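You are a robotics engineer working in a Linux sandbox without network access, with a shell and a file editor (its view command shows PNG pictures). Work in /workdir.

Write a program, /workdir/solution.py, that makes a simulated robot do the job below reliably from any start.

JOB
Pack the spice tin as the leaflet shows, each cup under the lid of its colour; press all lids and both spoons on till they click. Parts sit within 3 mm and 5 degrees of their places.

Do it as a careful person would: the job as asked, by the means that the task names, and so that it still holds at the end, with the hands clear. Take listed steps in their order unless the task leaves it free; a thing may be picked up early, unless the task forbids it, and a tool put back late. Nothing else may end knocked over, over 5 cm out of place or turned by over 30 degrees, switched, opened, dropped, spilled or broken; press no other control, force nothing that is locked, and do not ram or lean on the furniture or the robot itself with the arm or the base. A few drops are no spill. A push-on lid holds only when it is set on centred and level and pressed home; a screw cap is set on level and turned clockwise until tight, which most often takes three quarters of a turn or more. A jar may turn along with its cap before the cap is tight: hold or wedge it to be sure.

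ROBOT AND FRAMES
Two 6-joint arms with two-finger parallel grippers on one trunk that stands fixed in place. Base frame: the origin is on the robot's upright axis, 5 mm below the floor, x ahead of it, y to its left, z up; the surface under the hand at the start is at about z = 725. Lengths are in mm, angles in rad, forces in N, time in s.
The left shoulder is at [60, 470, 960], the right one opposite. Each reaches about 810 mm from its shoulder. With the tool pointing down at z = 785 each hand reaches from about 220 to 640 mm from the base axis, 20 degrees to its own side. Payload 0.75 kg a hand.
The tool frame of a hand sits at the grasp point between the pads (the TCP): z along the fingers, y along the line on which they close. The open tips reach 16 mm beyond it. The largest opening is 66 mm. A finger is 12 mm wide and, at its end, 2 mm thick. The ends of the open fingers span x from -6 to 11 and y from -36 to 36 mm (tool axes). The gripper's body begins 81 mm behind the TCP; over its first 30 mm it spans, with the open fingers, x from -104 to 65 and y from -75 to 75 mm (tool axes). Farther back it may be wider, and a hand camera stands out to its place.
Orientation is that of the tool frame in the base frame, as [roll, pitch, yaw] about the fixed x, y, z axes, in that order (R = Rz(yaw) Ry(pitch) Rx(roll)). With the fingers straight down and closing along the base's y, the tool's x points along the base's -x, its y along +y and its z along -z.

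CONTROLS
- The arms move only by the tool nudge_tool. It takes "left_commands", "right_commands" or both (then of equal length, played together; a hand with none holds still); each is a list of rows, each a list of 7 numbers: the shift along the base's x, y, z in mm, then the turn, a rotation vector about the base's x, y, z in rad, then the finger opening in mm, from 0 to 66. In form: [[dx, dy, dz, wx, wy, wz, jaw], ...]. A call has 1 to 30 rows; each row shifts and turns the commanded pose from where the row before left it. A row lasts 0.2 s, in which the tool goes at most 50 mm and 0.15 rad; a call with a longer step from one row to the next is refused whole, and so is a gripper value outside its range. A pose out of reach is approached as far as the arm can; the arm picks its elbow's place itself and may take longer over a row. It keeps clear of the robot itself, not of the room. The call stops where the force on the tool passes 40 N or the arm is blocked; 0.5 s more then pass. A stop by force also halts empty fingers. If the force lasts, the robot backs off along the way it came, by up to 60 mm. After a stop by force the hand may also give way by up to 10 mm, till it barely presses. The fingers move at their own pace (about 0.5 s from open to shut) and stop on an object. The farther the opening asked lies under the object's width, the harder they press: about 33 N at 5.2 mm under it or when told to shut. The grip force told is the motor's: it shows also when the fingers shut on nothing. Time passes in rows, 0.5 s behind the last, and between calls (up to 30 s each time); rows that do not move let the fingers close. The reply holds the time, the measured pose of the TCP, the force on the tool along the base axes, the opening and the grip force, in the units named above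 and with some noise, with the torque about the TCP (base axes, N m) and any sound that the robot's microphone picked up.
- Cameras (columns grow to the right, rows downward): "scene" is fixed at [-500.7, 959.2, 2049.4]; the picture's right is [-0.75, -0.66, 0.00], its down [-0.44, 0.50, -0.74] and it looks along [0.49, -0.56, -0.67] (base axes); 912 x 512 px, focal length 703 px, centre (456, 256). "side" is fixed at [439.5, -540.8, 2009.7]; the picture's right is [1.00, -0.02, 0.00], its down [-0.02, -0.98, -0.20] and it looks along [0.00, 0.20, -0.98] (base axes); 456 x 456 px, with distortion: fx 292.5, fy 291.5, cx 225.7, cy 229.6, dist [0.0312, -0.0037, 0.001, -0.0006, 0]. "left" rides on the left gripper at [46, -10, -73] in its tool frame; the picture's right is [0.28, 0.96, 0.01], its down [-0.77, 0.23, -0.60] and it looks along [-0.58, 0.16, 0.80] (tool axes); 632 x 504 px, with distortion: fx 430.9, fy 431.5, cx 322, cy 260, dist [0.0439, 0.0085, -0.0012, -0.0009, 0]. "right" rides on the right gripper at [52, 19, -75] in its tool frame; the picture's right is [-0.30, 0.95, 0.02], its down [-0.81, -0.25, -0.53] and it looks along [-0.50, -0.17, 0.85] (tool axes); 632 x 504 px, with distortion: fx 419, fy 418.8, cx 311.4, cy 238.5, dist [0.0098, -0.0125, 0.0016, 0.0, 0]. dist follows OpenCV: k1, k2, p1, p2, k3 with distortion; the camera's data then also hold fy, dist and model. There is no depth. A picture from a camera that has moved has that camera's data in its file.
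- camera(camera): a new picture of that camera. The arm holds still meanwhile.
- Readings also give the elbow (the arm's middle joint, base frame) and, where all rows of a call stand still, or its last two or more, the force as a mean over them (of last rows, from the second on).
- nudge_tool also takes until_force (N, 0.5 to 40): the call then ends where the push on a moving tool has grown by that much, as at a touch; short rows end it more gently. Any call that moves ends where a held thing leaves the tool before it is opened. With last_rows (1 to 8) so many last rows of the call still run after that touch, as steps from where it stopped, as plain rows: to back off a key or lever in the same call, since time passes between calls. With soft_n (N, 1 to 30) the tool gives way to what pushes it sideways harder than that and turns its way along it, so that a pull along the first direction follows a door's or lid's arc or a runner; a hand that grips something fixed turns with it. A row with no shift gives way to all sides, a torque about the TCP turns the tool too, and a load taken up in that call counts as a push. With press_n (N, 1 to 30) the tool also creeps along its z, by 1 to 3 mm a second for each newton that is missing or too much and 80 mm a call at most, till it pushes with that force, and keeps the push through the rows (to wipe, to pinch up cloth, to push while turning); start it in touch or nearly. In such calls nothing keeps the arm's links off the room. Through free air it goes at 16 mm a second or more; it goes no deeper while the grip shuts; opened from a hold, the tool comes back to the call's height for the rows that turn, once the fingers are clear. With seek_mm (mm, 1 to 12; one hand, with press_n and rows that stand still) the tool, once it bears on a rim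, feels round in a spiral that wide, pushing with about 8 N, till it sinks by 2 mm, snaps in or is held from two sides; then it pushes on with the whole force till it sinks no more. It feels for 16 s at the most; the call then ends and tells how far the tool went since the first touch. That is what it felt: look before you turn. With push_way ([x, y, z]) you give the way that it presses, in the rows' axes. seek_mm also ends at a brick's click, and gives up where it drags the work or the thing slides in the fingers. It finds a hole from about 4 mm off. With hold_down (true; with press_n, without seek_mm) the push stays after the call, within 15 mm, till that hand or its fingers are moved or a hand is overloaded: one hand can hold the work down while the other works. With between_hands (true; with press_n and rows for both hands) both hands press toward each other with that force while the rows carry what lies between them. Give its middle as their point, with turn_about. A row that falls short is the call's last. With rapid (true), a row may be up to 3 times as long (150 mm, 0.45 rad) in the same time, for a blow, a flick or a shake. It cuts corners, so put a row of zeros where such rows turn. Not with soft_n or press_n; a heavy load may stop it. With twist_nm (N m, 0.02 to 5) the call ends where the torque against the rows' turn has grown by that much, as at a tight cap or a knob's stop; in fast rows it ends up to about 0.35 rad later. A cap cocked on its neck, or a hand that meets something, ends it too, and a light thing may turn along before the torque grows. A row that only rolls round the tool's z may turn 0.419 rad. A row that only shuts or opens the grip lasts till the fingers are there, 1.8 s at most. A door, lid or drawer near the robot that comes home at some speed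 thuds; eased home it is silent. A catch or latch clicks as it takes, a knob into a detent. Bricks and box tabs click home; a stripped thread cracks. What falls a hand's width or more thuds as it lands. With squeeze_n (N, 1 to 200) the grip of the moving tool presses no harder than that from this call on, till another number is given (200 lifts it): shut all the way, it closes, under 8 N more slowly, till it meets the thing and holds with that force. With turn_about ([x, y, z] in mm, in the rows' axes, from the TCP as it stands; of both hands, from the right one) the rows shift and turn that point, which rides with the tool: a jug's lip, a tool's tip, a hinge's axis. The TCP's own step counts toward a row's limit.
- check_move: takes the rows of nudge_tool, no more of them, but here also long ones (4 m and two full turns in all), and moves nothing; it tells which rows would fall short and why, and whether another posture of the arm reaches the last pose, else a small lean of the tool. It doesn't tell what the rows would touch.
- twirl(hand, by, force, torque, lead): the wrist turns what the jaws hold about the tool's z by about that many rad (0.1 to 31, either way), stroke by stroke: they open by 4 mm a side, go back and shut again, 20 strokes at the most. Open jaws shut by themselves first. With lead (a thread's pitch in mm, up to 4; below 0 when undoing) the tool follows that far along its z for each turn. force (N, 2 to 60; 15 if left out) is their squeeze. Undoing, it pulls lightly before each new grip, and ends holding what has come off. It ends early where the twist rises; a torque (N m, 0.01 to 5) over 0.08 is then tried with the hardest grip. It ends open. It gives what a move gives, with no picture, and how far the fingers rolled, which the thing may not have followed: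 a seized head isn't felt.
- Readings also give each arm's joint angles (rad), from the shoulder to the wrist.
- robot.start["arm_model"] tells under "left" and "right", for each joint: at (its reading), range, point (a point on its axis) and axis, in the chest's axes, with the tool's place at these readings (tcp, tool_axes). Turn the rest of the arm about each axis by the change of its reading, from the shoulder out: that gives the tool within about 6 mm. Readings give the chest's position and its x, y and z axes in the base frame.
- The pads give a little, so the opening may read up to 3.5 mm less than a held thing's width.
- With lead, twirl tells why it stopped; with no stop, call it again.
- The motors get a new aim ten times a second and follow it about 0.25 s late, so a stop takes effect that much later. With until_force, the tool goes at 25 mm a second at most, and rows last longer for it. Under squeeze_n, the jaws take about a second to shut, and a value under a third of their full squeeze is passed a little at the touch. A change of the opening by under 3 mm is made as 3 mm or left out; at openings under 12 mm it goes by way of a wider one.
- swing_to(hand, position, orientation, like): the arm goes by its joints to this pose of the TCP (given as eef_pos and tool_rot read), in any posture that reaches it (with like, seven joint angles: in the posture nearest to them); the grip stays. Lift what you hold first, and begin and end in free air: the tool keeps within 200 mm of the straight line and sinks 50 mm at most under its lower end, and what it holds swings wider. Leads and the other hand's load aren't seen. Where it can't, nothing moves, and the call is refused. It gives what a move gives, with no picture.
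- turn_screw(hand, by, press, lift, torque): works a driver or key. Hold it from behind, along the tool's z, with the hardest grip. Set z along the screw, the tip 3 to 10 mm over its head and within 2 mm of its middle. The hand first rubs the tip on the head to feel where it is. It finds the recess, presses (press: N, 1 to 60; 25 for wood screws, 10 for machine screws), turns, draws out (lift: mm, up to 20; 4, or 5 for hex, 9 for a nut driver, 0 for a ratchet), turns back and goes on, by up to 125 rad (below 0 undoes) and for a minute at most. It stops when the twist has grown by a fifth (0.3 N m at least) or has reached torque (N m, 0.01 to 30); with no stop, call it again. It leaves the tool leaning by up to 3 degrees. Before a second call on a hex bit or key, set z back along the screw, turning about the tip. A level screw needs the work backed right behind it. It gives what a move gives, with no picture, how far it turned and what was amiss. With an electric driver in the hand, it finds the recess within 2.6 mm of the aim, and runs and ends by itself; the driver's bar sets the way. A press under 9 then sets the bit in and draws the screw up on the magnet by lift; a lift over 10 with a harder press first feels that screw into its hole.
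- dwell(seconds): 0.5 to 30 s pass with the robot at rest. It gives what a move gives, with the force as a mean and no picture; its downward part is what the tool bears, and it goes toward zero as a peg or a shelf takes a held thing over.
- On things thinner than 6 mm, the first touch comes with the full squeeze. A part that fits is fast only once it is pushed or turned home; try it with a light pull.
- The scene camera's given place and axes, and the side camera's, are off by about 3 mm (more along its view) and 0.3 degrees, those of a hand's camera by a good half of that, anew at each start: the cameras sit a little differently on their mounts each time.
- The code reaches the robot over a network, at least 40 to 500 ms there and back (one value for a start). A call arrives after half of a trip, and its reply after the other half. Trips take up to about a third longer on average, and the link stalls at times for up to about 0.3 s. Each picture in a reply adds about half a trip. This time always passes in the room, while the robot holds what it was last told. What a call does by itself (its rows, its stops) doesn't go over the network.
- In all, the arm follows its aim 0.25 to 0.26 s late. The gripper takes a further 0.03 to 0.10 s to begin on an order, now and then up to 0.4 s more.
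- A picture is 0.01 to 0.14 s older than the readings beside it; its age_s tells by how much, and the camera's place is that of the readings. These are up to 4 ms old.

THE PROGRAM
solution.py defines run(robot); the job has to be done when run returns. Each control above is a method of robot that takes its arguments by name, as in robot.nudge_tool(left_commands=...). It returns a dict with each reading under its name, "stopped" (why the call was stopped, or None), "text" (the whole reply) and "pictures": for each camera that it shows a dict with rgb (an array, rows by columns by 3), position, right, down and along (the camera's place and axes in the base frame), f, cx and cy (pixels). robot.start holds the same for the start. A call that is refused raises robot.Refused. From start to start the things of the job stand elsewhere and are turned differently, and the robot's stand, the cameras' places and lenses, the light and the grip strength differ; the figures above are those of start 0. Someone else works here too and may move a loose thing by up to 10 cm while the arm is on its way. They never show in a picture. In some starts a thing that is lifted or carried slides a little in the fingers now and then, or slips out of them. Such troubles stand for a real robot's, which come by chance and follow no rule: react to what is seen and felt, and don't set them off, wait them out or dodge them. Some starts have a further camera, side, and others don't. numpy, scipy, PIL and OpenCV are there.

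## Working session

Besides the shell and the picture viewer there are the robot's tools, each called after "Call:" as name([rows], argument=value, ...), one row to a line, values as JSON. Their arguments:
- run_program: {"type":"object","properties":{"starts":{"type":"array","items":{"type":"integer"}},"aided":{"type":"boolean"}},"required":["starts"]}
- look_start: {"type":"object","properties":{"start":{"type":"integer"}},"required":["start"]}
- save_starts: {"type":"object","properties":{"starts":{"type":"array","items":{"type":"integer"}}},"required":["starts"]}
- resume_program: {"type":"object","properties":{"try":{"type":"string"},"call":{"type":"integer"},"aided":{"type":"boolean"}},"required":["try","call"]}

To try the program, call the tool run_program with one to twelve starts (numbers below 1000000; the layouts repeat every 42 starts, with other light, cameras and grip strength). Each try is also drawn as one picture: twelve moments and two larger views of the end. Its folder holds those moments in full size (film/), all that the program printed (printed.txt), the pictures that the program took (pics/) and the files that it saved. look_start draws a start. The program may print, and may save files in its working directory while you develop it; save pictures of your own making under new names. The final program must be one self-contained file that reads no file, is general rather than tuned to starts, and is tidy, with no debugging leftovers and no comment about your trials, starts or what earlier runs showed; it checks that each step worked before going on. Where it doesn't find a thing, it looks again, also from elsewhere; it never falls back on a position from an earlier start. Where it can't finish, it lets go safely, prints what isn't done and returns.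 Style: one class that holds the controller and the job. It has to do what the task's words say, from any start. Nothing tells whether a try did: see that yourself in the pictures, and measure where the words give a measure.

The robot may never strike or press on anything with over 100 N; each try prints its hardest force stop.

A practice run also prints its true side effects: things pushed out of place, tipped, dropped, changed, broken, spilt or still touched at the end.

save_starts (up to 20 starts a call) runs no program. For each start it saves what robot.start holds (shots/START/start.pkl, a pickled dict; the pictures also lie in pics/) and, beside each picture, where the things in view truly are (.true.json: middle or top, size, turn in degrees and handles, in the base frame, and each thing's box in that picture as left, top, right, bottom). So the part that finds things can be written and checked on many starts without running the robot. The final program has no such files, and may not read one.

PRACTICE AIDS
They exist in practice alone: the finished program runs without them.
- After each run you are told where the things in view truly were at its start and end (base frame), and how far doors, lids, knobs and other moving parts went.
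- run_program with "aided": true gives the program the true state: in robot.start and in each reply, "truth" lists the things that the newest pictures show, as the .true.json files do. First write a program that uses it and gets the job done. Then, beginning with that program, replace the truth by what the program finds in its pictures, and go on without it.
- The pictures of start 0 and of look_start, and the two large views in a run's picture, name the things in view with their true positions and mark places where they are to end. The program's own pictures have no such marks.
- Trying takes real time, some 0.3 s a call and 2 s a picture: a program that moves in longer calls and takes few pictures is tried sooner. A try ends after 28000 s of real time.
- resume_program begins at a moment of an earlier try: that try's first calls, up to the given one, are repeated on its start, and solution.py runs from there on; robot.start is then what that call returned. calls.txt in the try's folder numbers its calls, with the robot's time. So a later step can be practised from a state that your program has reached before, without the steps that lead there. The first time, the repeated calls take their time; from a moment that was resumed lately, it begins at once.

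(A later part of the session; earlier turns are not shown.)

```bash
cd /workdir && cat src/c_calib.py src/d_vision.py src/e_parts.py
```

```text
# ---------------------------------------------------------------- calibration

def find_features(view):
    sift = cv2.SIFT_create(1200, contrastThreshold=0.012, enable_precise_upscale=True)
    spots, looks = sift.detectAndCompute(view.rgb.mean(2).astype(np.uint8), view.clear)
    small = [i for i, spot in enumerate(spots) if spot.size < 10]
    view.spots, view.looks, view.matches = np.zeros((0, 2)), np.zeros((0, 128), np.float32), {}
    if small:
        view.spots = (np.array([spots[i].pt for i in small]) - view.K[:2, 2]) / np.diag(view.K)[:2]
        view.looks = np.sqrt(looks[small] / np.maximum(looks[small].sum(1, keepdims=True), 1))


def match_features(a, b):
    """Pairs of indices of the features that two views have in common."""
    nothing = np.zeros((0, 2), int)
    if min(len(a.spots), len(b.spots)) < 15:
        return nothing
    alike, each = a.looks @ b.looks.T, np.arange(len(a.spots))
    best = np.argpartition(-alike, 1, axis=1)[:, :2]
    apart = np.sqrt(np.maximum(2 - 2 * alike[each[:, None], best], 0))
    pairs = np.c_[each, best[:, 0]][(apart[:, 0] < 0.78 * apart[:, 1]) & (alike.argmax(0)[best[:, 0]] == each)]
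    if len(pairs) < 15:
        return nothing
    fits = cv2.findEssentialMat(a.spots[pairs[:, 0]], b.spots[pairs[:, 1]], np.eye(3), cv2.RANSAC, 0.99, 0.003)[1]
    return pairs[fits[:, 0] > 0] if fits is not None and fits.sum() >= 12 else nothing


def feature_tracks(views):
    """For each sighting of a shared feature: its view, its feature and its place in the view."""
    for view in views:
        if not hasattr(view, "spots"):
            find_features(view)
    first = np.cumsum([0] + [len(view.spots) for view in views])
    links = []
    for i, view in enumerate(views):
        for j in range(i):
            if j not in view.matches:
                view.matches[j] = match_features(view, views[j])
            links.append(view.matches[j] + [first[i], first[j]])
    links = np.vstack(links)
    graph = sparse.coo_matrix((np.ones(len(links)), links.T), shape=(first[-1], first[-1]))
    track = connected_components(graph, directed=False)[1]
    shared = np.bincount(track)[track] >= 2
    return (np.repeat(np.arange(len(views)), np.diff(first))[shared],
            np.unique(track[shared], return_inverse=True)[1], np.vstack([v.spots for v in views])[shared])


def block_rows(blocks, columns, count):
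    """A sparse matrix with one block in each row of blocks."""
    n, height, width = blocks.shape
    return sparse.bsr_matrix((blocks, columns, np.arange(n + 1)), shape=(n * height, count * width)).tocsr()


def calibrate(arms, views):
    """Fits the joints' zeros and the cameras' brackets to the views. Returns the points seen."""
    seen_in, track, spots = feature_tracks(views)
    count, size = track.max() + 1, 12 * len(arms)
    prior = np.r_[np.tile(np.repeat([0.008, 0.04, 1.7, 0.003], 3), len(arms)),
                  np.tile(np.repeat([0.15, 0.0005], 3), len(views))] ** -2.0
    trust = np.ones(len(track))
    for pixels in (60, 40, 25, 15, 10, 6, 4, 2.5, 1.5, 1, 0.8, 0.7, 0.6, 0.6, 0.6, 0.6):
        C, R = np.array([v.C for v in views])[seen_in], np.array([v.R for v in views])[seen_in]
        rays = np.einsum("nij,nj->ni", R, np.c_[spots, np.ones(len(spots))])
        rays /= norm(rays)[:, None]
        across = (np.eye(3) - rays[:, :, None] * rays[:, None]) * (trust[:, None, None] + 1e-6)
        normal, pull = np.tile(1e-12 * np.eye(3), (count, 1, 1)), np.zeros((count, 3, 1))
        np.add.at(normal, track, across)
        np.add.at(pull, track, across @ C[:, :, None])
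        points = np.linalg.solve(normal, pull)[:, :, 0]
        reach = points[track] - C
        local = np.einsum("ni,nij->nj", reach, R)
        depth = np.clip(local[:, 2], 50, 900)
        miss = 400 * (spots - local[:, :2] / depth[:, None])
        trust = (300 / depth) ** 2 / (1 + (norm(miss) / pixels) ** 2) ** 2
        weight = (depth == local[:, 2]) / (1 + (norm(miss) / pixels) ** 2) / max(0.3, pixels / 10)
        slope = np.zeros((len(track), 2, 3))
        slope[:, 0, 0] = slope[:, 1, 1] = 1
        slope[:, :, 2] = -local[:, :2] / depth[:, None]
        slope = (400 * weight / depth)[:, None, None] * slope @ R.transpose(0, 2, 1)
        by_view = block_rows(np.concatenate([-slope, np.cross(slope, reach[:, None])], 2), seen_in, len(views))
        by_point = block_rows(slope, track, count)
        firm = np.tile(1e-9 * np.eye(3), (count, 1, 1))
        np.add.at(firm, track, slope.transpose(0, 2, 1) @ slope)
        spread = np.linalg.inv(firm)
        tie = by_view.T @ by_point
        lean_on, rest = tie @ block_rows(spread, np.arange(count), count), (miss * weight[:, None]).ravel()
        chain = np.zeros((6 * len(views), len(prior)))
        for i, view in enumerate(views):
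            carry, at = np.eye(6), 12 * HANDS.index(view.arm.hand)
            carry[:3, 3:] = np.cross(np.eye(3), view.C - view.p).T
            chain[6 * i:6 * i + 6, at:at + 12] = carry @ np.c_[view.J, np.kron(np.eye(2), view.axes)]
            chain[6 * i:6 * i + 6, size + 6 * i:size + 6 * i + 6] = carry
        state = np.concatenate([arm.errors for arm in arms] + [view.slop for view in views])
        state += np.linalg.solve(chain.T @ (by_view.T @ by_view - lean_on @ tie.T).toarray() @ chain + np.diag(prior),
                                 chain.T @ (by_view.T @ rest - lean_on @ (by_point.T @ rest)) - prior * state)
        for arm, errors in zip(arms, state[:size].reshape(-1, 12)):
            arm.errors = errors
        for view, slop in zip(views, state[size:].reshape(-1, 6)):
            view.slop = slop
            pose_view(view)
    sure = (np.bincount(track, norm(miss) < 1) >= 3) & (np.trace(spread, axis1=1, axis2=2) < 4 ** 2)
    return points[sure]


# ---------------------------------------------------------------- outlines
# An outline has one row for each point of an edge: place, tangent, and the depth of the side below it.
# Where that side faces the camera, its lower edge is the one that stands out.

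def ring(radius, height, side=0.0, x=0.0):
    angles = np.linspace(0, 2 * np.pi, int(14 * np.sqrt(radius)), endpoint=False)
    return np.c_[radius * way(angles) + [x, 0, height], way(angles + np.pi / 2), np.full(len(angles), side)]


def line(a, b, side=0.0, pitch=2.0):
    a, along = np.array(a, float), np.subtract(b, a)
    count = max(1, int(norm(along) / pitch))
    shares = (np.arange(count)[:, None] + 0.5) / count
    return np.c_[a + shares * along, np.tile(np.r_[along / norm(along), side], (count, 1))]


def box(x0, x1, y0, y1, height, side=0.0, pitch=2.0):
    corners = [(x0, y0, height), (x1, y0, height), (x1, y1, height), (x0, y1, height)]
    return np.vstack([line(corners[i - 1], corners[i], side, pitch) for i in range(4)])


def edge_profiles(view, outline, thing, reach, tin):
    """Edge strength across a thing's outline, and how its points move with the thing's pose and size."""
    offsets, tangents = thing.size * outline[:, :3] @ thing.axes.T, outline[:, 3:6] @ thing.axes.T
    facing = (np.cross(tangents, thing.axes[:, 2]) * (view.C - thing.at - offsets)).sum(1) > 0
    offsets = offsets - np.outer(facing * outline[:, 6] * thing.size, thing.axes[:, 2])
    points = thing.at + offsets
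    across = np.cross(points - view.C, tangents)
    across /= norm(across)[:, None]
    pixels = project(view, points)
    normal = (project(view, points + 0.1 * tangents) - pixels) @ [[0, 1], [-1, 0]]
    normal /= norm(normal)[:, None] + 1e-9
    across *= ((project(view, points + 0.1 * across) - pixels) * normal).sum(1, keepdims=True) / 0.1
    colours, seen = sample(view, pixels[:, None] + np.arange(-2 * reach, 2 * reach + 1)[:, None] / 2 * normal[:, None])
    strength = norm(cv2.filter2D(colours, -1, np.array([[-1, -2, -2, 0, 2, 2, 1]]) / 9)) * seen
    use = seen[:, 2 * reach]
    if tin is not None:
        rise = np.maximum(tin.at[2] + tin.kind.height * tin.size - points[:, 2:], 0) / (view.C[2] - points[:, 2:])
        use &= norm((points + rise * (view.C - points) - tin.at)[:, :2]) < BORE * tin.size - 0.5
    slope = np.c_[across, np.cross(offsets, across), (across * offsets).sum(1)]
    return strength[use], slope[use]


def fit(views, thing, slack, outline=None, tin=None):
    """Moves a thing onto its edges in the views. slack: how far its place, turn and size may be off.

    Returns the share of its visible outline that lies on edges, and how many outlines' worth was visible.
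    """
    outline = thing.kind.outline if outline is None else outline
    slack, state, random = np.array(slack, float), np.zeros(7), np.random.default_rng(0)
    at, axes, size, reach = thing.at, thing.axes, thing.size, 24
    steps = np.arange(-2 * reach, 2 * reach + 1) / 2
    for spread, blur in ((1.0, 2.0), (0.45, 1.2), (0.2, 0.7), (0, 1.5), (0, 1.0), (0, 0.7), (0, 0.6)):
        strength, slope = map(np.vstack, zip(*[edge_profiles(view, outline, thing, reach, tin) for view in views]))
        if len(slope) < 12:
            return 0.0, 0.0
        each, slope = np.arange(len(slope)), slope * slack
        stands_out = strength / (cv2.blur(strength, (19, 1)) + 2.0)
        if spread:
            tries = np.vstack([np.zeros(7), spread * random.normal(size=(1200, 7))])
            index = np.clip(2 * (tries @ slope.T + reach) + 0.5, 0, 4 * reach).astype(int)
            score = cv2.GaussianBlur(stands_out, (0, 1), 2 * blur)[each, index].mean(1)
            state += tries[np.argmax(score - 0.004 * ((state + tries) ** 2).sum(1))]
        else:
            below, above = np.roll(strength, 1, 1), np.roll(strength, -1, 1)
            peaks = stands_out * (strength > below) * (strength >= above)
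            best = np.argmax(peaks * np.exp(-0.5 * (steps / 1.5 / blur) ** 2), 1)
            miss = steps[best] + (0.25 * (above - below) / (np.abs(2 * strength - below - above) + 1e-6))[each, best]
            weight = np.minimum(peaks[each, best], 1.5) ** 2 / (1 + (miss / blur) ** 2) ** 2 / 2
            state += np.linalg.solve(slope.T * weight @ slope + np.eye(7), slope.T @ (weight * miss) - state)
        change = state * slack
        thing.at, thing.axes, thing.size = at + change[:3], turn(change[3:6]) @ axes, size * (1 + change[6])
    return np.mean((np.abs(miss) < 1) & (peaks[each, best] > 0.9)), len(slope) / len(outline)


def from_above(views, middle, half, step, heading=0.0):
    """Each view's colours and weights on a level grid whose columns run toward heading."""
    count = 2 * int(half / step) + 1
    span = step * np.c_[way(heading), way(heading + np.pi / 2)]
    corner, cells = middle - span.sum(1) * (count // 2), np.arange(count, dtype=np.float32)
    for view in views:
        H, flags = view.K @ view.R.T @ np.c_[span, corner - view.C], cv2.WARP_INVERSE_MAP
        seen = cv2.warpPerspective(view.clear, H, (count, count), flags=flags | cv2.INTER_NEAREST)
        seen = cv2.erode(seen, np.ones((3, 3))) * (H[2, 0] * cells + H[2, 1] * cells[:, None] + H[2, 2] > 0)
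        if seen.any():
            u, v, height = np.r_[(view.C - corner) @ span / step, view.C[2] - middle[2]].astype(np.float32)
            apart = (cells * step - u) ** 2 + (cells[:, None] * step - v) ** 2 + height ** 2
            yield (cv2.warpPerspective(view.rgb, H, (count, count), flags=flags | cv2.INTER_LINEAR),
                   seen * (height ** 2 / apart) ** 2 * 300 / height)


def edge_field(views, middle, half, step, heading=0.0):
    """Edges on a level grid, with their doubled angles as two layers; a third tells what is in sight."""
    total = np.zeros((2 * int(half / step) + 1,) * 2 + (3,), np.float32)
    for colours, weight in from_above(views, middle, half, step, heading):
        gx, gy = (cv2.Sobel(colours, -1, *order, scale=1 / 8) for order in ((1, 0), (0, 1)))
        xx, yy, xy = (cv2.transform(a * b, np.ones((1, 3))) for a, b in ((gx, gx), (gy, gy), (gx, gy)))
        share = weight / (xx + yy + 0.5 * cv2.blur(xx + yy, (5, 5)) + 9)
        total += cv2.merge([(xx - yy) * share, 2 * xy * share, weight])
    return total / (total[..., 2:] + 0.02)


def scan(field, outline, step, headings=(0.0,)):
    """For each cell of a field, how well an outline fits there, and at which heading."""
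    best, which, half = np.full(field.shape[:2], -1.0), np.zeros(field.shape[:2]), int(norm(outline[:, :2]).max() / step) + 2
    for heading in headings:
        kernel, angles = np.zeros((2 * half + 1, 2 * half + 1, 3), np.float32), 2 * (heading_of(outline[:, 3:]) + heading)
        column, row, _ = (outline[:, :3] @ turn(UP * heading).T / step + half).round().astype(int).T
        np.add.at(kernel, (row, column), np.c_[-np.cos(angles), -np.sin(angles), np.ones(len(angles))] / len(angles))
        a, b, seen = (cv2.filter2D(field[..., i], -1, kernel[..., i], borderType=cv2.BORDER_CONSTANT) for i in range(3))
        score = (a + b) / np.sqrt(np.maximum(seen, 0.3))
        which[score > best] = heading
        best = np.maximum(best, score)
    return best, which


def detect(views, kind, size, middle, half, count=1):
    """The likeliest places for things of a kind that stand at the height of middle, best first."""
    step, top, found = kind.step, middle + UP * kind.mark[0, 2] * size, []
    score, heading = scan(edge_field(views, top, half + kind.radius, step), kind.mark * size, step, kind.headings)
    cells = (np.arange(len(score)) - len(score) // 2) * step
    score[np.hypot(cells, cells[:, None]) > half] = -1
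    for _ in range(count):
        row, column = np.unravel_index(score.argmax(), score.shape)
        found.append(Record(kind=kind, size=size, at=middle + [cells[column], cells[row], 0],
                            axes=turn(UP * heading[row, column]), score=score[row, column]))
        score[np.hypot(cells - cells[column], cells[:, None] - cells[row]) < 1.35 * kind.radius] = -1
    return [thing for thing in found if thing.score > 0.1]


def fit_tray(views, tray):
    """Sets each side of a tray where its rim shows."""
    half = tray.kind.half * tray.size
    field = edge_field(views, tray.at + UP * tray.kind.height, half.max() + 40, 2.0, heading_of(tray.axes[:, 0]))[..., 0]
    cells, sides = (np.arange(len(field)) - len(field) // 2) * 2.0, []
    for lines, (across, along) in ((field, half), (-field.T, half[::-1])):
        rims = np.convolve(lines[np.abs(cells) < along - 30].mean(0), np.hanning(7) / 3, "same")
        sides.append([cells[np.argmax(rims - ((cells - side * (across - 6)) / 70) ** 2)] for side in (-1, 1)])
    tray.at, tray.half = tray.at + tray.axes[:, :2] @ np.mean(sides, 1), np.ptp(sides, 1) / 2 + 4


def work_area(views, middle, trays):
    """The sides of the part of the table that reaches from the trays to its front edge."""
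    corners = np.array([tray.at + tray.axes[:, :2] @ (tray.half * side) for tray in trays for side in product((-1, 1), repeat=2)])
    field, best, front = edge_field(views, middle, 420, 2.0), 0.3, corners
    for heading in np.pi + np.arange(-0.5, 0.5, 0.005):
        depths = np.minimum(((corners - middle) @ way(heading)).max() + np.arange(6, 100, 1.5), 320)
        spots = depths[:, None, None] * way(heading) + np.arange(-260, 261, 4)[:, None] * way(heading + np.pi / 2)
        columns, rows, _ = (spots / 2 + len(field) // 2).round().astype(int).T
        scores = field[rows, columns, :2].mean(0) @ way(2 * heading)[:2]
        if scores.max() > best:
            best = scores.max()
            front = corners + np.outer(depths[scores.argmax()] - (corners - middle) @ way(heading), way(heading))
    return ConvexHull(np.vstack([corners, front])[:, :2]).equations


def nearest_views(views, thing, count=10):
    """The views that show most of a thing from closest by."""
    spots = thing.at + thing.size * thing.kind.mark[None, ::4, :3] @ thing.axes.T
    return sorted(views, key=lambda view: -sample(view, project(view, spots))[1].mean() ** 2 / norm(view.C - thing.at))[:count]


def colour_of(views, thing):
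    """Logarithm of a thing's colour, from the views that look most steeply at it."""
    spots = thing.at + thing.size * thing.kind.patch[:, :3] @ thing.axes.T
    steep = sorted(views, key=lambda view: (thing.at[2] - view.C[2]) / norm(thing.at - view.C))
    colours = np.vstack([colour[seen] for colour, seen in (sample(view, project(view, spots[None])) for view in steep)])
    return np.log(np.median(colours[:3 * len(spots)], 0) + 15) if len(colours) else np.zeros(3)


def sort_by_colour(things, colours):
    """For each of the given colours, the thing that has it, whatever the light."""
    seen, chosen = np.array([thing.colour for thing in things]), np.arange(len(colours))
    for _ in range(2):
        apart = norm(colours[:, None] - colours.mean(0) - seen + seen[chosen].mean(0))
        chosen = linear_sum_assignment(apart ** 2 - [thing.score for thing in things])[1]
    return [things[i] for i in chosen]


# ---------------------------------------------------------------- the parts at their usual size

def kind_of(radius, height, mark, outline=None, step=1.0, headings=(0.0,), **more):
    """mark: the level edges that are searched for; outline: all edges that are fitted."""
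    return Record(radius=radius, height=height, mark=mark, outline=mark if outline is None else outline,
                  step=step, headings=headings, **more)


def grip_of(x, height, ahead, width, room):
    """Where the fingertips hold, how far they go ahead as they lean, their opening there and what frees them."""
    return Record(x=x, height=height, ahead=ahead, width=width, room=room)


def drum(radius, foot, top, x=0.0):
    """The corners of an upright cylinder."""
    return np.vstack([ring(radius, z, x=x)[:, :3] for z in (foot, top)])


# patch: where the colour is read; solids: upright cylinders as x, radius and top; opaque: convex pieces;
# entry: how far a part sinks into its place; hook: x, radius and height at which shut fingers can draw it along.
# Packed cups leave no room for fingers, so they are held inside the rim.
BORE = 83.2
RING = 55.3  # from the tin's middle to that of an outer cup
CLIP = 49.6  # from the glass lid's middle to that of a clip
CLIPS = np.vstack([box(-6.7, 6.7, y - 1.4, y + 1.4, 18.4, 4.0)
                   for y in (-CLIP - 5.85, -CLIP + 5.85, CLIP - 5.85, CLIP + 5.85)])
FRAME = [np.array([radius * way(angle + step) + UP * z for radius in (73, 92) for step in (0, np.pi / 12) for z in (8, 14)])
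         for angle in np.arange(24) * np.pi / 12]
HANDLE = np.vstack([line((-35, -3.85, 10), (8, -3.85, 10), 9.2), line((8, 3.85, 10), (-35, 3.85, 10), 9.2),
                    line((-36, 3.3, 10), (-36, -3.3, 10), 9.2, 1.0)])
TIN = kind_of(86.5, 58.0, ring(85.8, 57.2), np.vstack([ring(85.8, 57.2), ring(BORE, 57.2)]), 2.0,
              patch=ring(30.0, 3.0), solids=[(0, 86.5, 58.0)], hook=(0, 66, 48))
CUP = kind_of(26.8, 36.0, ring(24.1, 36.0), np.vstack([ring(24.1, 36.0), ring(26.8, 36.0)]),
              patch=ring(9.0, 27.0), solids=[(0, 26.8, 36.0)], opaque=[drum(26.8, 0, 36)],
              entry=36.0, grip=grip_of(0, 31, 14, 39, -13))
LID = kind_of(26.5, 19.0, ring(26.5, 7.0), np.vstack([ring(26.45, 7.3, 1.0), ring(6.3, 18.4)]),
              patch=ring(20.0, 7.3), solids=[(0, 26.5, 7.3), (0, 6.5, 19.0)], opaque=[drum(26.5, 0, 7.3)],
              entry=4.0, grip=grip_of(0, 11, 4, 13, 14))
GLASS = kind_of(91.0, 35.0, np.vstack([ring(73.0, 14.0), ring(88.2, 14.0)]),
                np.vstack([ring(73.0, 14.0), ring(88.2, 14.0), ring(11.8, 33.7, 19.5), CLIPS]), 2.0,
                patch=ring(80.0, 14.0), solids=[(0, 91.0, 14.0), (0, 12.0, 35.0)], opaque=FRAME + [drum(12, 14, 35)],
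                entry=10.0, grip=grip_of(0, 21, 6, 24, 14))
GLASS_CLIPS = kind_of(60.0, 18.4, CLIPS, headings=np.arange(0, np.pi, 0.025))
SPOON = kind_of(36.0, 10.5, np.vstack([HANDLE, ring(11.9, 10.5, x=24), ring(9.8, 10.5, x=24)]),
                headings=np.arange(0, 2 * np.pi, 0.04), patch=line((-33, 0, 10), (10, 0, 10)),
                solids=[(24, 12.0, 10.5)] + [(x, 4.5, 10.0) for x in range(-32, 12, 6)],
                opaque=[drum(12, 0, 10.5, 24), np.vstack([HANDLE[:, :3], HANDLE[:, :3] * [1, 1, 0]])],
                entry=4.5, grip=grip_of(-14, 4, 2, 8, 12), hook=(24, 0, 6.5))
CUP_TRAY = kind_of(170.0, 14.0, np.vstack([box(-d, d, -d - 10, d + 10, 14.0, pitch=4.0) for d in (108, 112)]),
                   step=4.0, headings=np.arange(-0.7, 0.7, 0.025), half=np.array([116.0, 126.0]))
LID_TRAY = kind_of(240.0, 14.0, np.vstack([box(-d, d, -d - 94, d + 94, 14.0, pitch=4.0) for d in (108, 112)]),
                   step=4.0, headings=np.arange(-0.7, 0.7, 0.02), half=np.array([115.0, 209.0]))

# The leaflet's order: the middle, then counter-clockwise from under a clip.
COLOURS = ("white", "yellow", "black", "red", "green", "orange", "brown")
CUP.colours = np.log(15.0 + np.array([(222, 217, 203), (209, 144, 14), (66, 51, 42), (158, 43, 27),
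                                      (123, 141, 72), (174, 82, 30), (125, 93, 53)]))
LID.colours = np.log(15.0 + np.array([(219, 216, 199), (216, 183, 51), (74, 72, 66), (174, 68, 48),
                                      (85, 143, 82), (215, 122, 49), (141, 104, 70)]))
TRAY_FLOOR = 4.0
TIN_FLOOR = 4.0
LID_SEAT = 31.3  # a closed lid's foot above its cup's
GLASS_SEAT = 48.0  # the closed glass lid's foot above the tin's
SPOON_SEAT = 14.0  # a clipped spoon's foot above the glass lid's
HEADINGS = np.array([turn(UP * angle) for angle in np.arange(24) * np.pi / 12])
LEANS = np.array([tool_axes(0, lean) for lean in np.arange(-0.42, 0.85, 0.06)])
```

```bash
cd /workdir && cat src/g_control.py src/h_see.py
```

```text
class Trouble(Exception):
    """A step did not work out."""


class Packer:
    """Moves the arms, keeps track of the parts and packs the tin."""

    def __init__(self, robot):
        self.robot = robot
        self.arms = self.right, self.left = [arm_of(robot.start, hand) for hand in HANDS]
        self.views, self.parts, self.trays, self.clicks = [], [], [], 0
        self.heading = 0.0  # from the tin's middle to the first cup of the ring
        self.read(robot.start)

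    # ------------------------------------------------------------ the controller

    def read(self, reply):
        for arm in self.arms:
            arm.q, arm.width = joints_of(arm, reply), reply[arm.hand + "_gripper_width"]
            arm.p, arm.axes, arm.J = forward(arm, arm.q + arm.errors[:6])
            arm.force = np.array(reply[arm.hand + "_ft_force"])
        self.listen(reply)

    def listen(self, reply):
        self.clicks += any(sound in str(reply.get("heard")) for sound in ("snap", "click"))
        return reply

    def send(self, arm, aims):
        """Leads the commanded pose through the given joint angles."""
        rows, (p, R, _) = [], forward(arm, arm.aim)
        for aim in aims:
            at, axes, _ = forward(arm, aim)
            step = np.r_[at - p, turn_of(axes @ R.T)]
            parts = 1 + int(max(norm(step[:3]) / 49, norm(step[3:]) / 0.145))
            rows += [(step / parts).tolist() + [float(arm.jaw)]] * parts
            p, R = at, axes
        arm.aim, arm.parked = aims[-1], False
        for first in range(0, len(rows), 30):
            reply = self.robot.nudge_tool(**{arm.hand + "_commands": rows[first:first + 30]})
            self.read(reply)
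            if reply["stopped"]:
                arm.aim, arm.sense = arm.q, np.zeros(6)
                raise Trouble(f"the {arm.hand} arm was stopped: {reply['stopped']}")

    def follow(self, arm, path, rest=1):
        """Moves along joint angles, leading each joint by what its friction holds it back."""
        aims, q = [], arm.q
        spare = arm.aim - q - lead(arm, q, arm.sense)
        for goal in path:
            arm.sense = np.clip(arm.sense + (goal - q) / 0.0008, -1, 1)
            spare = spare * np.exp(-np.abs(goal - q) / 0.25)
            aims.append(goal + lead(arm, goal, arm.sense) + spare)
            q = goal
        self.send(arm, aims + aims[-1:] * rest)

    def move(self, arm, *legs, rest=1):
        """Goes in straight lines through legs of place, axes and millimetres a row."""
        path, q = [], arm.q + arm.errors[:6]
        for place, axes, pace in legs:
            p, R, _ = forward(arm, q)
            goal = inverse(arm, place, axes, q if norm(place - p) + 200 * norm(turn_of(axes @ R.T)) < 120
                           else posture(arm, place, axes))
            count = 1 + int(max(norm(place - p), 300 * np.abs(goal - q)[3:].max()) / pace)
            for share in np.arange(1, count) / count:
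                tilt = turn(share * np.cross(R[:, 2], axes[:, 2])) @ R
                path.append(inverse(arm, p + share * (place - p), tilt, q + share * (goal - q), any_heading=True))
            path.append(goal)
            q = goal
        self.follow(arm, [q - arm.errors[:6] for q in path], rest)
        if norm(arm.p - place) > 30:
            raise Trouble(f"the {arm.hand} arm fell short")

    def set_jaws(self, arm, opening):
        rows = 2 + int(abs(opening - arm.width) / 25)
        arm.jaw = min(opening, OPEN)
        self.send(arm, [arm.aim] * rows)

    def guide(self, arm, point, goal, axes, tolerance, tries=4):
        """Brings a point that rides with the tool down to a goal, correcting what the soft joints leave."""
        for _ in range(tries):
            at = arm.p + arm.axes @ point
            if norm((at - goal)[:2]) < tolerance and at[2] < goal[2] + 1.2:
                break
            R = axes if norm(turn_of(axes @ arm.axes.T)) > 0.012 else arm.axes
            target = np.r_[goal[:2], np.clip(at[2] - 0.5, goal[2] - 2, goal[2])]
            self.move(arm, (target - R @ point, R, np.clip(norm(target - at) / 4, 3, 12)))
        return arm.p + arm.axes @ point - goal

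    def rise(self, arm, height):
        """Lifts the tool, slowly and straight at first."""
        self.move(arm, (arm.p + UP * 12, arm.axes, 4),
                  (in_reach(arm, arm.p + UP * height, arm.axes, REACH), arm.axes, 20))

    def travel(self, arm, place, axes):
        """Goes to a pose over the top of the work, with the other arm out of the way."""
        self.park(self.arms[arm is self.right])
        level, pace = HIGH if arm.parked else self.table + 150, 32 if arm.load else 45
        legs = [(in_reach(arm, p * [1, 1, 0] + UP * level, R), R, pace)
                for p, R in ((arm.p, arm.axes), (place, axes)) if p[2] < level - 10]
        self.move(arm, *legs, (in_reach(arm, place, axes), axes, pace))

    def park(self, arm):
        if not arm.parked:
            heading, lean = 0.45 * arm.side, lean_for(arm, 0.0)
            self.move(arm, (in_reach(arm, arm.p * [1, 1, 0] + UP * HIGH, arm.axes), arm.axes, 45),
                      (arm.shoulder * [1, 1, 0] + 300 * way(heading) + UP * HIGH, tool_axes(heading, lean), 45))
            arm.parked = True

    def synchronise(self, arm):
        """Sets the commanded pose, which cannot be read, to a known one."""
        aim = arm.q + lead(arm, arm.q, arm.sense)
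        p, R, _ = forward(arm, aim)
        try:
            self.read(self.robot.swing_to(hand=arm.hand, position=p.tolist(), like=np.insert(aim, 2, 0).tolist(),
                                          orientation=Rotation.from_matrix(R).as_euler("xyz").tolist()))
            arm.aim = aim
        except self.robot.Refused:
            pass

    # ------------------------------------------------------------ seeing

    def look(self, arm):
        view = view_of(self.listen(self.robot.camera(camera=arm.hand))["pictures"][arm.hand], arm)
        hide_fingers(view, 8)
        return view

    def sweep(self, arm, gazes):
        """Takes a picture for each spot, height, swing and lean."""
        views, arm.jaw = [], arm.jaw if arm.load else OPEN
        for spot, height, swing, lean in gazes:
            self.attempt(self.travel, arm, *gaze(arm, np.r_[spot[:2], self.table], height, swing, lean))
            views.append(self.look(arm))
        return views

    def floor(self, place):
        """The height of the table or the tray at a place."""
        return self.table + TRAY_FLOOR * any(self.outside(tray, place) < 0 for tray in self.trays)

    @staticmethod
    def outside(tray, places):
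        return (np.abs((places - tray.at) @ tray.axes)[..., :2] - tray.half).max(-1)

    def search(self, views, kind, middle, half, count, rough=False):
        """Things of a kind that stand at about the height of middle, with their edges fitted."""
        found = detect(views, kind, self.size, middle, half, count)
        for thing in found:
            near = nearest_views(views, thing)
            if kind is GLASS:
                thing.axes = (detect(near, GLASS_CLIPS, self.size, thing.at, 3) + [thing])[0].axes
            slack = [1.5, 1.5, 2.5 if rough else 1, 0, 0, 0.02, 0.012 if rough else 0.002]
            thing.support, thing.seen = fit(near, thing, slack, tin=self.tin if self.in_tin(thing) else None)
            thing.colour, thing.packed = colour_of(near, thing), False
        return [thing for thing in found if thing.support + thing.score > 0.9 and thing.seen > 0.25]

    def in_tin(self, thing):
        return thing.kind in (CUP, LID) and norm((thing.at - self.tin.at)[:2]) < BORE * self.size

    def find_tin_and_trays(self, side):
        """Looks over the whole table from high up."""
        for arm in self.arms:
            self.views += self.sweep(arm, [((x, -arm.side * y), HIGH, side * swing, lean) for x, y, swing, lean in (
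                (400, 470, -0.6, -0.3), (560, 450, 0.5, -0.1), (560, 270, -0.8, 0.0), (380, 280, 0.9, -0.3),
                (370, 80, -0.5, -0.2), (540, 60, 0.4, 0.1), (450, -120, -0.3, 0.15))])
        calibrate(self.arms, self.views)
        tins = [tin for z in range(696, 745, 8) for size in np.arange(0.9, 1.11, 0.025)
                for tin in detect(self.views, TIN, size, np.array([450.0, -70.0, z]), 320)]
        self.tin = max(tins, key=lambda tin: tin.score, default=None)
        if not tins or self.tin.score < 0.4:
            raise Trouble("the tin was not found")
        fit(nearest_views(self.views, self.tin), self.tin, [2, 2, 4, 0, 0, 0, 0.02], TIN.mark)
        self.table, self.size = self.tin.at[2], self.tin.size
        self.trays = (detect(self.views, CUP_TRAY, 1.0, self.tin.at + [0, -250, 0], 200)
                      + detect(self.views, LID_TRAY, self.size, self.tin.at + [0, 330, 0], 220))
        if len(self.trays) < 2:
            raise Trouble("the trays were not found")

    def find_parts(self, side):
        """Looks at the work from closer by, calibrates the arms on it and names the parts."""
        tin, cups, lids = self.tin.at, self.trays[0].at, self.trays[1].at + 90 * self.trays[1].axes[:, 1]
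        for arm, own, other in ((self.left, lids, tin), (self.right, cups, (tin + lids) / 2)):
            self.views += self.sweep(arm, [(spot, self.table + height, side * swing, lean) for spot, height, swing, lean in (
                (other, 230, 0.3, 0.45), (tin, 150, -0.2, 0.5), (tin, 190, 0.8, 0.1), ((tin + own) / 2, 170, -1.1, 0.0),
                ((tin + own) / 2, 200, 1.3, -0.25), (own, 150, 0.0, 0.3), (own, 170, -0.7, -0.25), (own, 200, 0.7, -0.1))])
        points = calibrate(self.arms, self.views)
        fit(nearest_views(self.views, self.tin), self.tin, [3, 3, 3, 0, 0, 0, 0.01], TIN.mark)
        self.table = self.tin.at[2]
        cups, lids, glass, spoons = [
            self.search(self.views, kind, np.r_[self.trays[kind is not CUP].at[:2], self.table + TRAY_FLOOR], half, count, True)
            for kind, half, count in ((CUP, 260, 9), (LID, 330, 9), (GLASS, 240, 1), (SPOON, 330, 2))]
        if min(len(cups), len(lids)) < 7 or len(glass + spoons) < 3:
            raise Trouble(f"only {len(cups)} cups, {len(lids + glass)} lids and {len(spoons)} spoons were found")
        self.cups, self.lids = sort_by_colour(cups, CUP.colours), sort_by_colour(lids, LID.colours)
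        self.glass, self.spoons = glass[0], spoons
        self.parts = self.cups + self.lids + glass + spoons
        self.size = np.median([thing.size for thing in self.cups + self.lids + glass * 7])
        names = [f"{colour} {what}" for what in ("cup", "lid") for colour in COLOURS]
        for thing, name in zip(self.parts + [self.tin], names + ["glass lid", "first spoon", "second spoon", "tin"]):
            thing.name, thing.size, thing.packed = name, self.size, thing is self.tin
            near = nearest_views(self.views, thing)
            fit(near, thing, [0.7, 0.7, 0.7, 0, 0, 0.005, 0])
            thing.colour = colour_of(near, thing)
        self.table = self.tin.at[2]
        for tray in self.trays:
            tray.at[2] = self.table
            fit_tray(self.views, tray)
        self.area = work_area(self.views, self.tin.at, self.trays)
        apart = np.min([self.outside(tray, points) for tray in self.trays] + [norm((points - tin)[:, :2]) - 100], 0)
        tall = points[:, 2] > self.table + np.where(apart > 0, 15, 80)
        self.clutter = cKDTree(points[tall & (points[:, 2] < HIGH - 50)])

    def survey(self):
        self.table = 720.0
        for arm in self.arms:
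            self.park(arm)
            self.synchronise(arm)
        for step in (self.find_tin_and_trays, self.find_parts):
            try:
                step(1)
            except Trouble:
                step(-0.6)

    def nearest_arm(self, place):
        return min(self.arms, key=lambda arm: norm(place - arm.shoulder))

    def sightings(self, views, thing, middle, half):
        """Whatever looks like a thing within half of middle, but for the parts that are known to be there."""
        return [found for found in self.search(views, thing.kind, middle, half, 1 + min(int(half / 15), 9))
                if all(norm(other.at - found.at) > 20 for other in self.parts
                       if other is not thing and other.kind is thing.kind)]

    @staticmethod
    def adopt(thing, found):
        flip = thing.kind is GLASS and found.axes[:, 0] @ thing.axes[:, 0] < 0
        thing.at, thing.axes = found.at, found.axes @ turn(UP * np.pi * flip)

    def locate(self, views, thing):
        """Sets a thing where the views show it, close to where it is thought to be. True if it is there."""
        for found in self.sightings(views, thing, thing.at, 12):
            self.adopt(thing, found)
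            return True
        return False

    def seek(self, thing):
        """Looks for a thing that is not where it was: near by at first, then all over the work."""
        before, views = thing.at, []
        levels = [before[2]] if thing.packed else [self.table + 3, self.goals(thing)[0].at[2] + 3]
        for spot in [before, self.tin.at] + [tray.at for tray in self.trays]:
            views += self.sweep(self.nearest_arm(spot), [(spot, self.table + 260, swing, 0.1) for swing in (-0.7, 0.7)])
            found = [sighting for level in levels for sighting in self.sightings(views, thing, np.r_[spot[:2], level], 220)]
            merits = [sighting.score + sighting.support - 0.6 * np.std(sighting.colour - thing.colour) for sighting in found]
            if max(merits, default=0) > 1.0:
                self.adopt(thing, found[np.argmax(merits)])
                for other in self.parts + [self.tin]:
                    if thing.packed and other.packed and other is not thing:
                        other.at = other.at + thing.at - before
                return
        raise Trouble(f"the {thing.name} was not found")

    def see_load(self, arm):
        """Measures how the load sits in the fingers. Returns the view, with the load masked out, and if it was seen."""
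        view, thing = self.look(arm), arm.load
        if not holds(arm):
            raise Trouble(f"the {thing.name} slipped from the fingers")
        for slack in (1.0, 2.5, 5.0):
            thing.at, thing.axes = view.p + view.axes @ arm.hold, view.axes @ arm.hold_axes
            if fit([view], thing, slack * np.array([1.5, 1.5, 1.5, 0.025, 0.025, 0.015, 0]))[0] > 0.55:
                arm.hold, arm.hold_axes = view.axes.T @ (thing.at - view.p), view.axes.T @ thing.axes
                for piece in thing.kind.opaque:
                    hide(view, thing.at + thing.size * piece @ thing.axes.T, 4)
                return view, True
        return view, False
```

```bash
cd /workdir && cat src/i_plan.py
```

```text
    # ------------------------------------------------------------ planning

    def clearance(self, points, ignore):
        """How far each point is from the tin, the parts, the table and the robot's own stand."""
        def beside(across, above):
            return np.hypot(np.maximum(across, 0), np.maximum(above, 0)) + np.minimum(np.maximum(across, above), 0)

        z, middle = points[..., 2], points.reshape(-1, 3).mean(0)
        wall = np.abs(norm(points[..., :2] - self.tin.at[:2]) - (BORE + TIN.radius) / 2 * self.size) - 1.6
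        gap = np.minimum(beside(wall, z - self.tin.at[2] - TIN.height * self.size), z - self.table + 1)
        gap = np.minimum(gap, beside(points[..., 0] - STAND[0], np.abs(z - STAND[1]) - STAND[2]))
        for thing in self.parts:
            if thing is not ignore and norm((thing.at - middle)[:2]) < thing.kind.radius + 100:
                for x, radius, top in self.size * np.array(thing.kind.solids):
                    at = thing.at + x * thing.axes[:, 0]
                    gap = np.minimum(gap, beside(norm(points[..., :2] - at[:2]) - radius, z - at[2] - top))
        return gap

    def pose_costs(self, arm, tips, axes, opening, ignore):
        """How awkward it is to have the fingertips at these places with these axes."""
        p = tips - axes @ TIP
        wrist = p - arm.tool_length * axes[..., 2] - arm.shoulder
        far = np.maximum(norm(wrist), norm(wrist + UP * 35))
        swing = np.abs(wrap(heading_of(axes[..., 1]) - np.pi / 2 - heading_of(wrist)))
        lean = np.arccos(-np.clip(axes[..., 2, 2], -1, 1))
        bend, rise = np.arccos(np.minimum(norm(wrist) / arm.span, 1)), np.arcsin(wrist[..., 2] / norm(wrist))
        pitch = np.arctan2(-axes[..., 2, 2], (axes[..., 2] * way(heading_of(wrist))).sum(-1)) - bend + rise
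        cost = (4 * lean ** 2 + 300 * np.maximum(lean - 0.5, 0) ** 2 + 0.15 * swing ** 2
                + (np.maximum(far - 545, 0) / 22) ** 2 + 30 * np.maximum(0.35 - pitch, 0))
        fine = (far < REACH) & (swing < 2.6) & (np.pi / 2 - bend - rise - arm.straight < arm.limits[1, 1] - 0.03)
        if fine.any():
            points = p[fine][:, None] + hand_points(opening) @ axes[fine].transpose(0, 2, 1)
            gap = np.minimum(self.clearance(points, ignore).min(1),
                             np.maximum(self.clutter.query(points[:, -45:], distance_upper_bound=50)[0].min(1) / 6, 1))
            cost[fine] += 0.35 * np.maximum(4.5 - gap, 0) ** 2 + 20 * np.maximum(-gap, 0)
        return np.where(fine, cost, np.inf)

    def grip_point(self, kind, site, axes):
        """Where the fingertips hold a thing at a site."""
        grip = kind.grip
        return site.at + self.size * (grip.x * site.axes[:, 0] + grip.height * UP + grip.ahead * axes[..., 2] * [1, 1, 0])

    def grip_costs(self, arm, thing, site):
        """The grips on a thing at a site, by heading and lean: their axes and costs."""
        axes = turn(UP * heading_of(site.axes[:, 0])) @ HEADINGS[::12 if thing.kind is SPOON else 1, None] @ LEANS
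        opening = thing.kind.grip.width * self.size + max(thing.kind.grip.room, 0)
        return axes, self.pose_costs(arm, self.grip_point(thing.kind, site, axes), axes, opening, thing)

    @staticmethod
    def best_carry(arm, thing, site, taking, leaving):
        """The cheapest way to take a thing by one of some grips and to leave it at a site by the same."""
        total = taking[1][:, None] + leaving[1]
        if thing.kind in (GLASS, SPOON):
            total[~np.eye(len(total), dtype=bool)] = np.inf
        take, leave, lean = np.unravel_index(total.argmin(), total.shape)
        return Record(cost=total.min(), arm=arm, site=site, take=taking[0][take, lean], leave=leaving[0][leave, lean])

    def free_spots(self, radius, ignore):
        """Level places on the table or a tray with nothing within radius."""
        spots = np.mgrid[200:720:5, -600:600:5, self.table:self.table + 1].reshape(3, -1).T
        rims = np.min([self.outside(tray, spots) for tray in self.trays], 0)
        spots[:, 2] += TRAY_FLOOR * (rims < 0)
        free = (spots[:, :2] @ self.area[:, :2].T + self.area[:, 2]).max(1) < -12 - 0.8 * radius
        free &= np.abs(rims + 6) > radius + 6
        for thing in self.parts + [self.tin]:
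            if thing is not ignore and not (thing.packed and ignore is self.tin):
                for x, reach, _ in self.size * np.array(thing.kind.solids):
                    free &= norm((spots - thing.at - x * thing.axes[:, 0])[:, :2]) > radius + reach
        return spots[free]

    def resting_sites(self, thing, arms):
        """A few free sites for a thing that are handy for the given arms."""
        spots, sites = self.free_spots(thing.kind.radius * self.size + 6, thing), []
        for _ in range(3):
            if len(spots):
                far = np.max([norm((spots - arm.shoulder)[:, :2]) for arm in arms], 0)
                spot = spots[np.argmin(np.maximum(far, 520) + 0.05 * norm(spots - thing.at))]
                spots = spots[norm(spots - spot) > 35]
                for heading in np.arange(0, 2 * np.pi, np.pi / 12 if thing.kind in (GLASS, SPOON) else 7):
                    sites.append(Record(at=spot, axes=turn(UP * heading), packed=False))
        return sites

    def plan(self, thing, goals):
        """The next carry that brings a thing to one of its goals, straight or by way of a resting site."""
        taking = {arm.hand: self.grip_costs(arm, thing, thing) for arm in self.arms}
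        leaving = {arm.hand: [self.grip_costs(arm, thing, goal) for goal in goals] for arm in self.arms}
        carries = [self.best_carry(arm, thing, goal, taking[arm.hand], grips)
                   for arm in self.arms for goal, grips in zip(goals, leaving[arm.hand])]
        for first, second in product(self.arms, repeat=2):
            least = taking[first.hand][1].min() + min(grips[1].min() for grips in leaving[second.hand]) + DETOUR
            if least < min(carry.cost for carry in carries):
                for site in self.resting_sites(thing, (first, second)):
                    carry = self.best_carry(first, thing, site, taking[first.hand], self.grip_costs(first, thing, site))
                    onward = self.grip_costs(second, thing, site)
                    carry.cost += DETOUR + min(self.best_carry(second, thing, None, onward, grips).cost
                                               for grips in leaving[second.hand])
                    carries.append(carry)
        return min(carries, key=lambda carry: carry.cost)

    def place_for_tin(self):
        """Where the tin is handiest for both arms, or where it stands if that is nearly as good."""
        def strain(distance):
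            return (np.maximum(distance - 600, 0) / 30) ** 2 + (np.maximum(distance - 680, 0) / 8) ** 2

        def distances(places):
            return [norm((places - arm.shoulder)[..., :2]) for arm in self.arms]

        spots = self.free_spots(TIN.radius * self.size + 3, self.tin)
        spots = spots[(norm(spots - self.tin.at) < SHIFT) & (spots[:, 0] > 300) & (spots[:, 2] == self.table)]
        spots, rests = np.vstack([self.tin.at, spots]), self.free_spots(CUP.radius * self.size + 6, self.tin)
        rests = rests[np.argsort(np.max(distances(rests), 0))[:600]]
        covered = norm(spots[:, None] - rests) < (TIN.radius + CUP.radius) * self.size + 10
        relay = DETOUR + np.where(covered, np.inf, sum(map(strain, distances(rests)))).min(1)
        right, left = distances(spots)
        costs = 2 * np.minimum(strain(left), strain(np.maximum(right, distances(self.glass.at)[0] - 20)))
        for (own, other), ahead in product(((right, left), (left, right)), (0, 50)):
            costs += np.minimum(strain(own + ahead), strain(other + ahead) + relay)
        costs[0] -= 10 if self.tops() else 1.5
        return spots[np.argmin(costs + 0.03 * norm(spots - self.tin.at))]

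    def choose_heading(self):
        """Turns the ring of cups so that the spoons will lie along an arm, whichever way is handiest."""
        parts, self.parts, choices = self.parts, self.spoons, []
        for arm, side, spoons in product(self.arms, (-1, 1), (self.spoons, self.spoons[::-1])):
            self.heading = bearing(arm, self.tin.at) + side * np.pi / 2
            clips = self.clips(self.goals(self.glass)[0])
            cost = sum(min(self.plan(spoon, [clip]).cost, HOPELESS + self.handiest(spoon, clip)[0])
                       for spoon, clip in zip(spoons, clips))
            choices.append((cost, self.heading, spoons))
        self.parts, (_, self.heading, self.spoons) = parts, min(choices, key=lambda choice: choice[0])

    def handiest(self, thing, site):
        """The cost, the arm and the axes of the best grip on a thing at a site."""
        grips = [(arm, *self.grip_costs(arm, thing, site)) for arm in self.arms]
        arm, axes, costs = min(grips, key=lambda grip: grip[2].min())
        return costs.min(), arm, axes.reshape(-1, 3, 3)[costs.argmin()]
```

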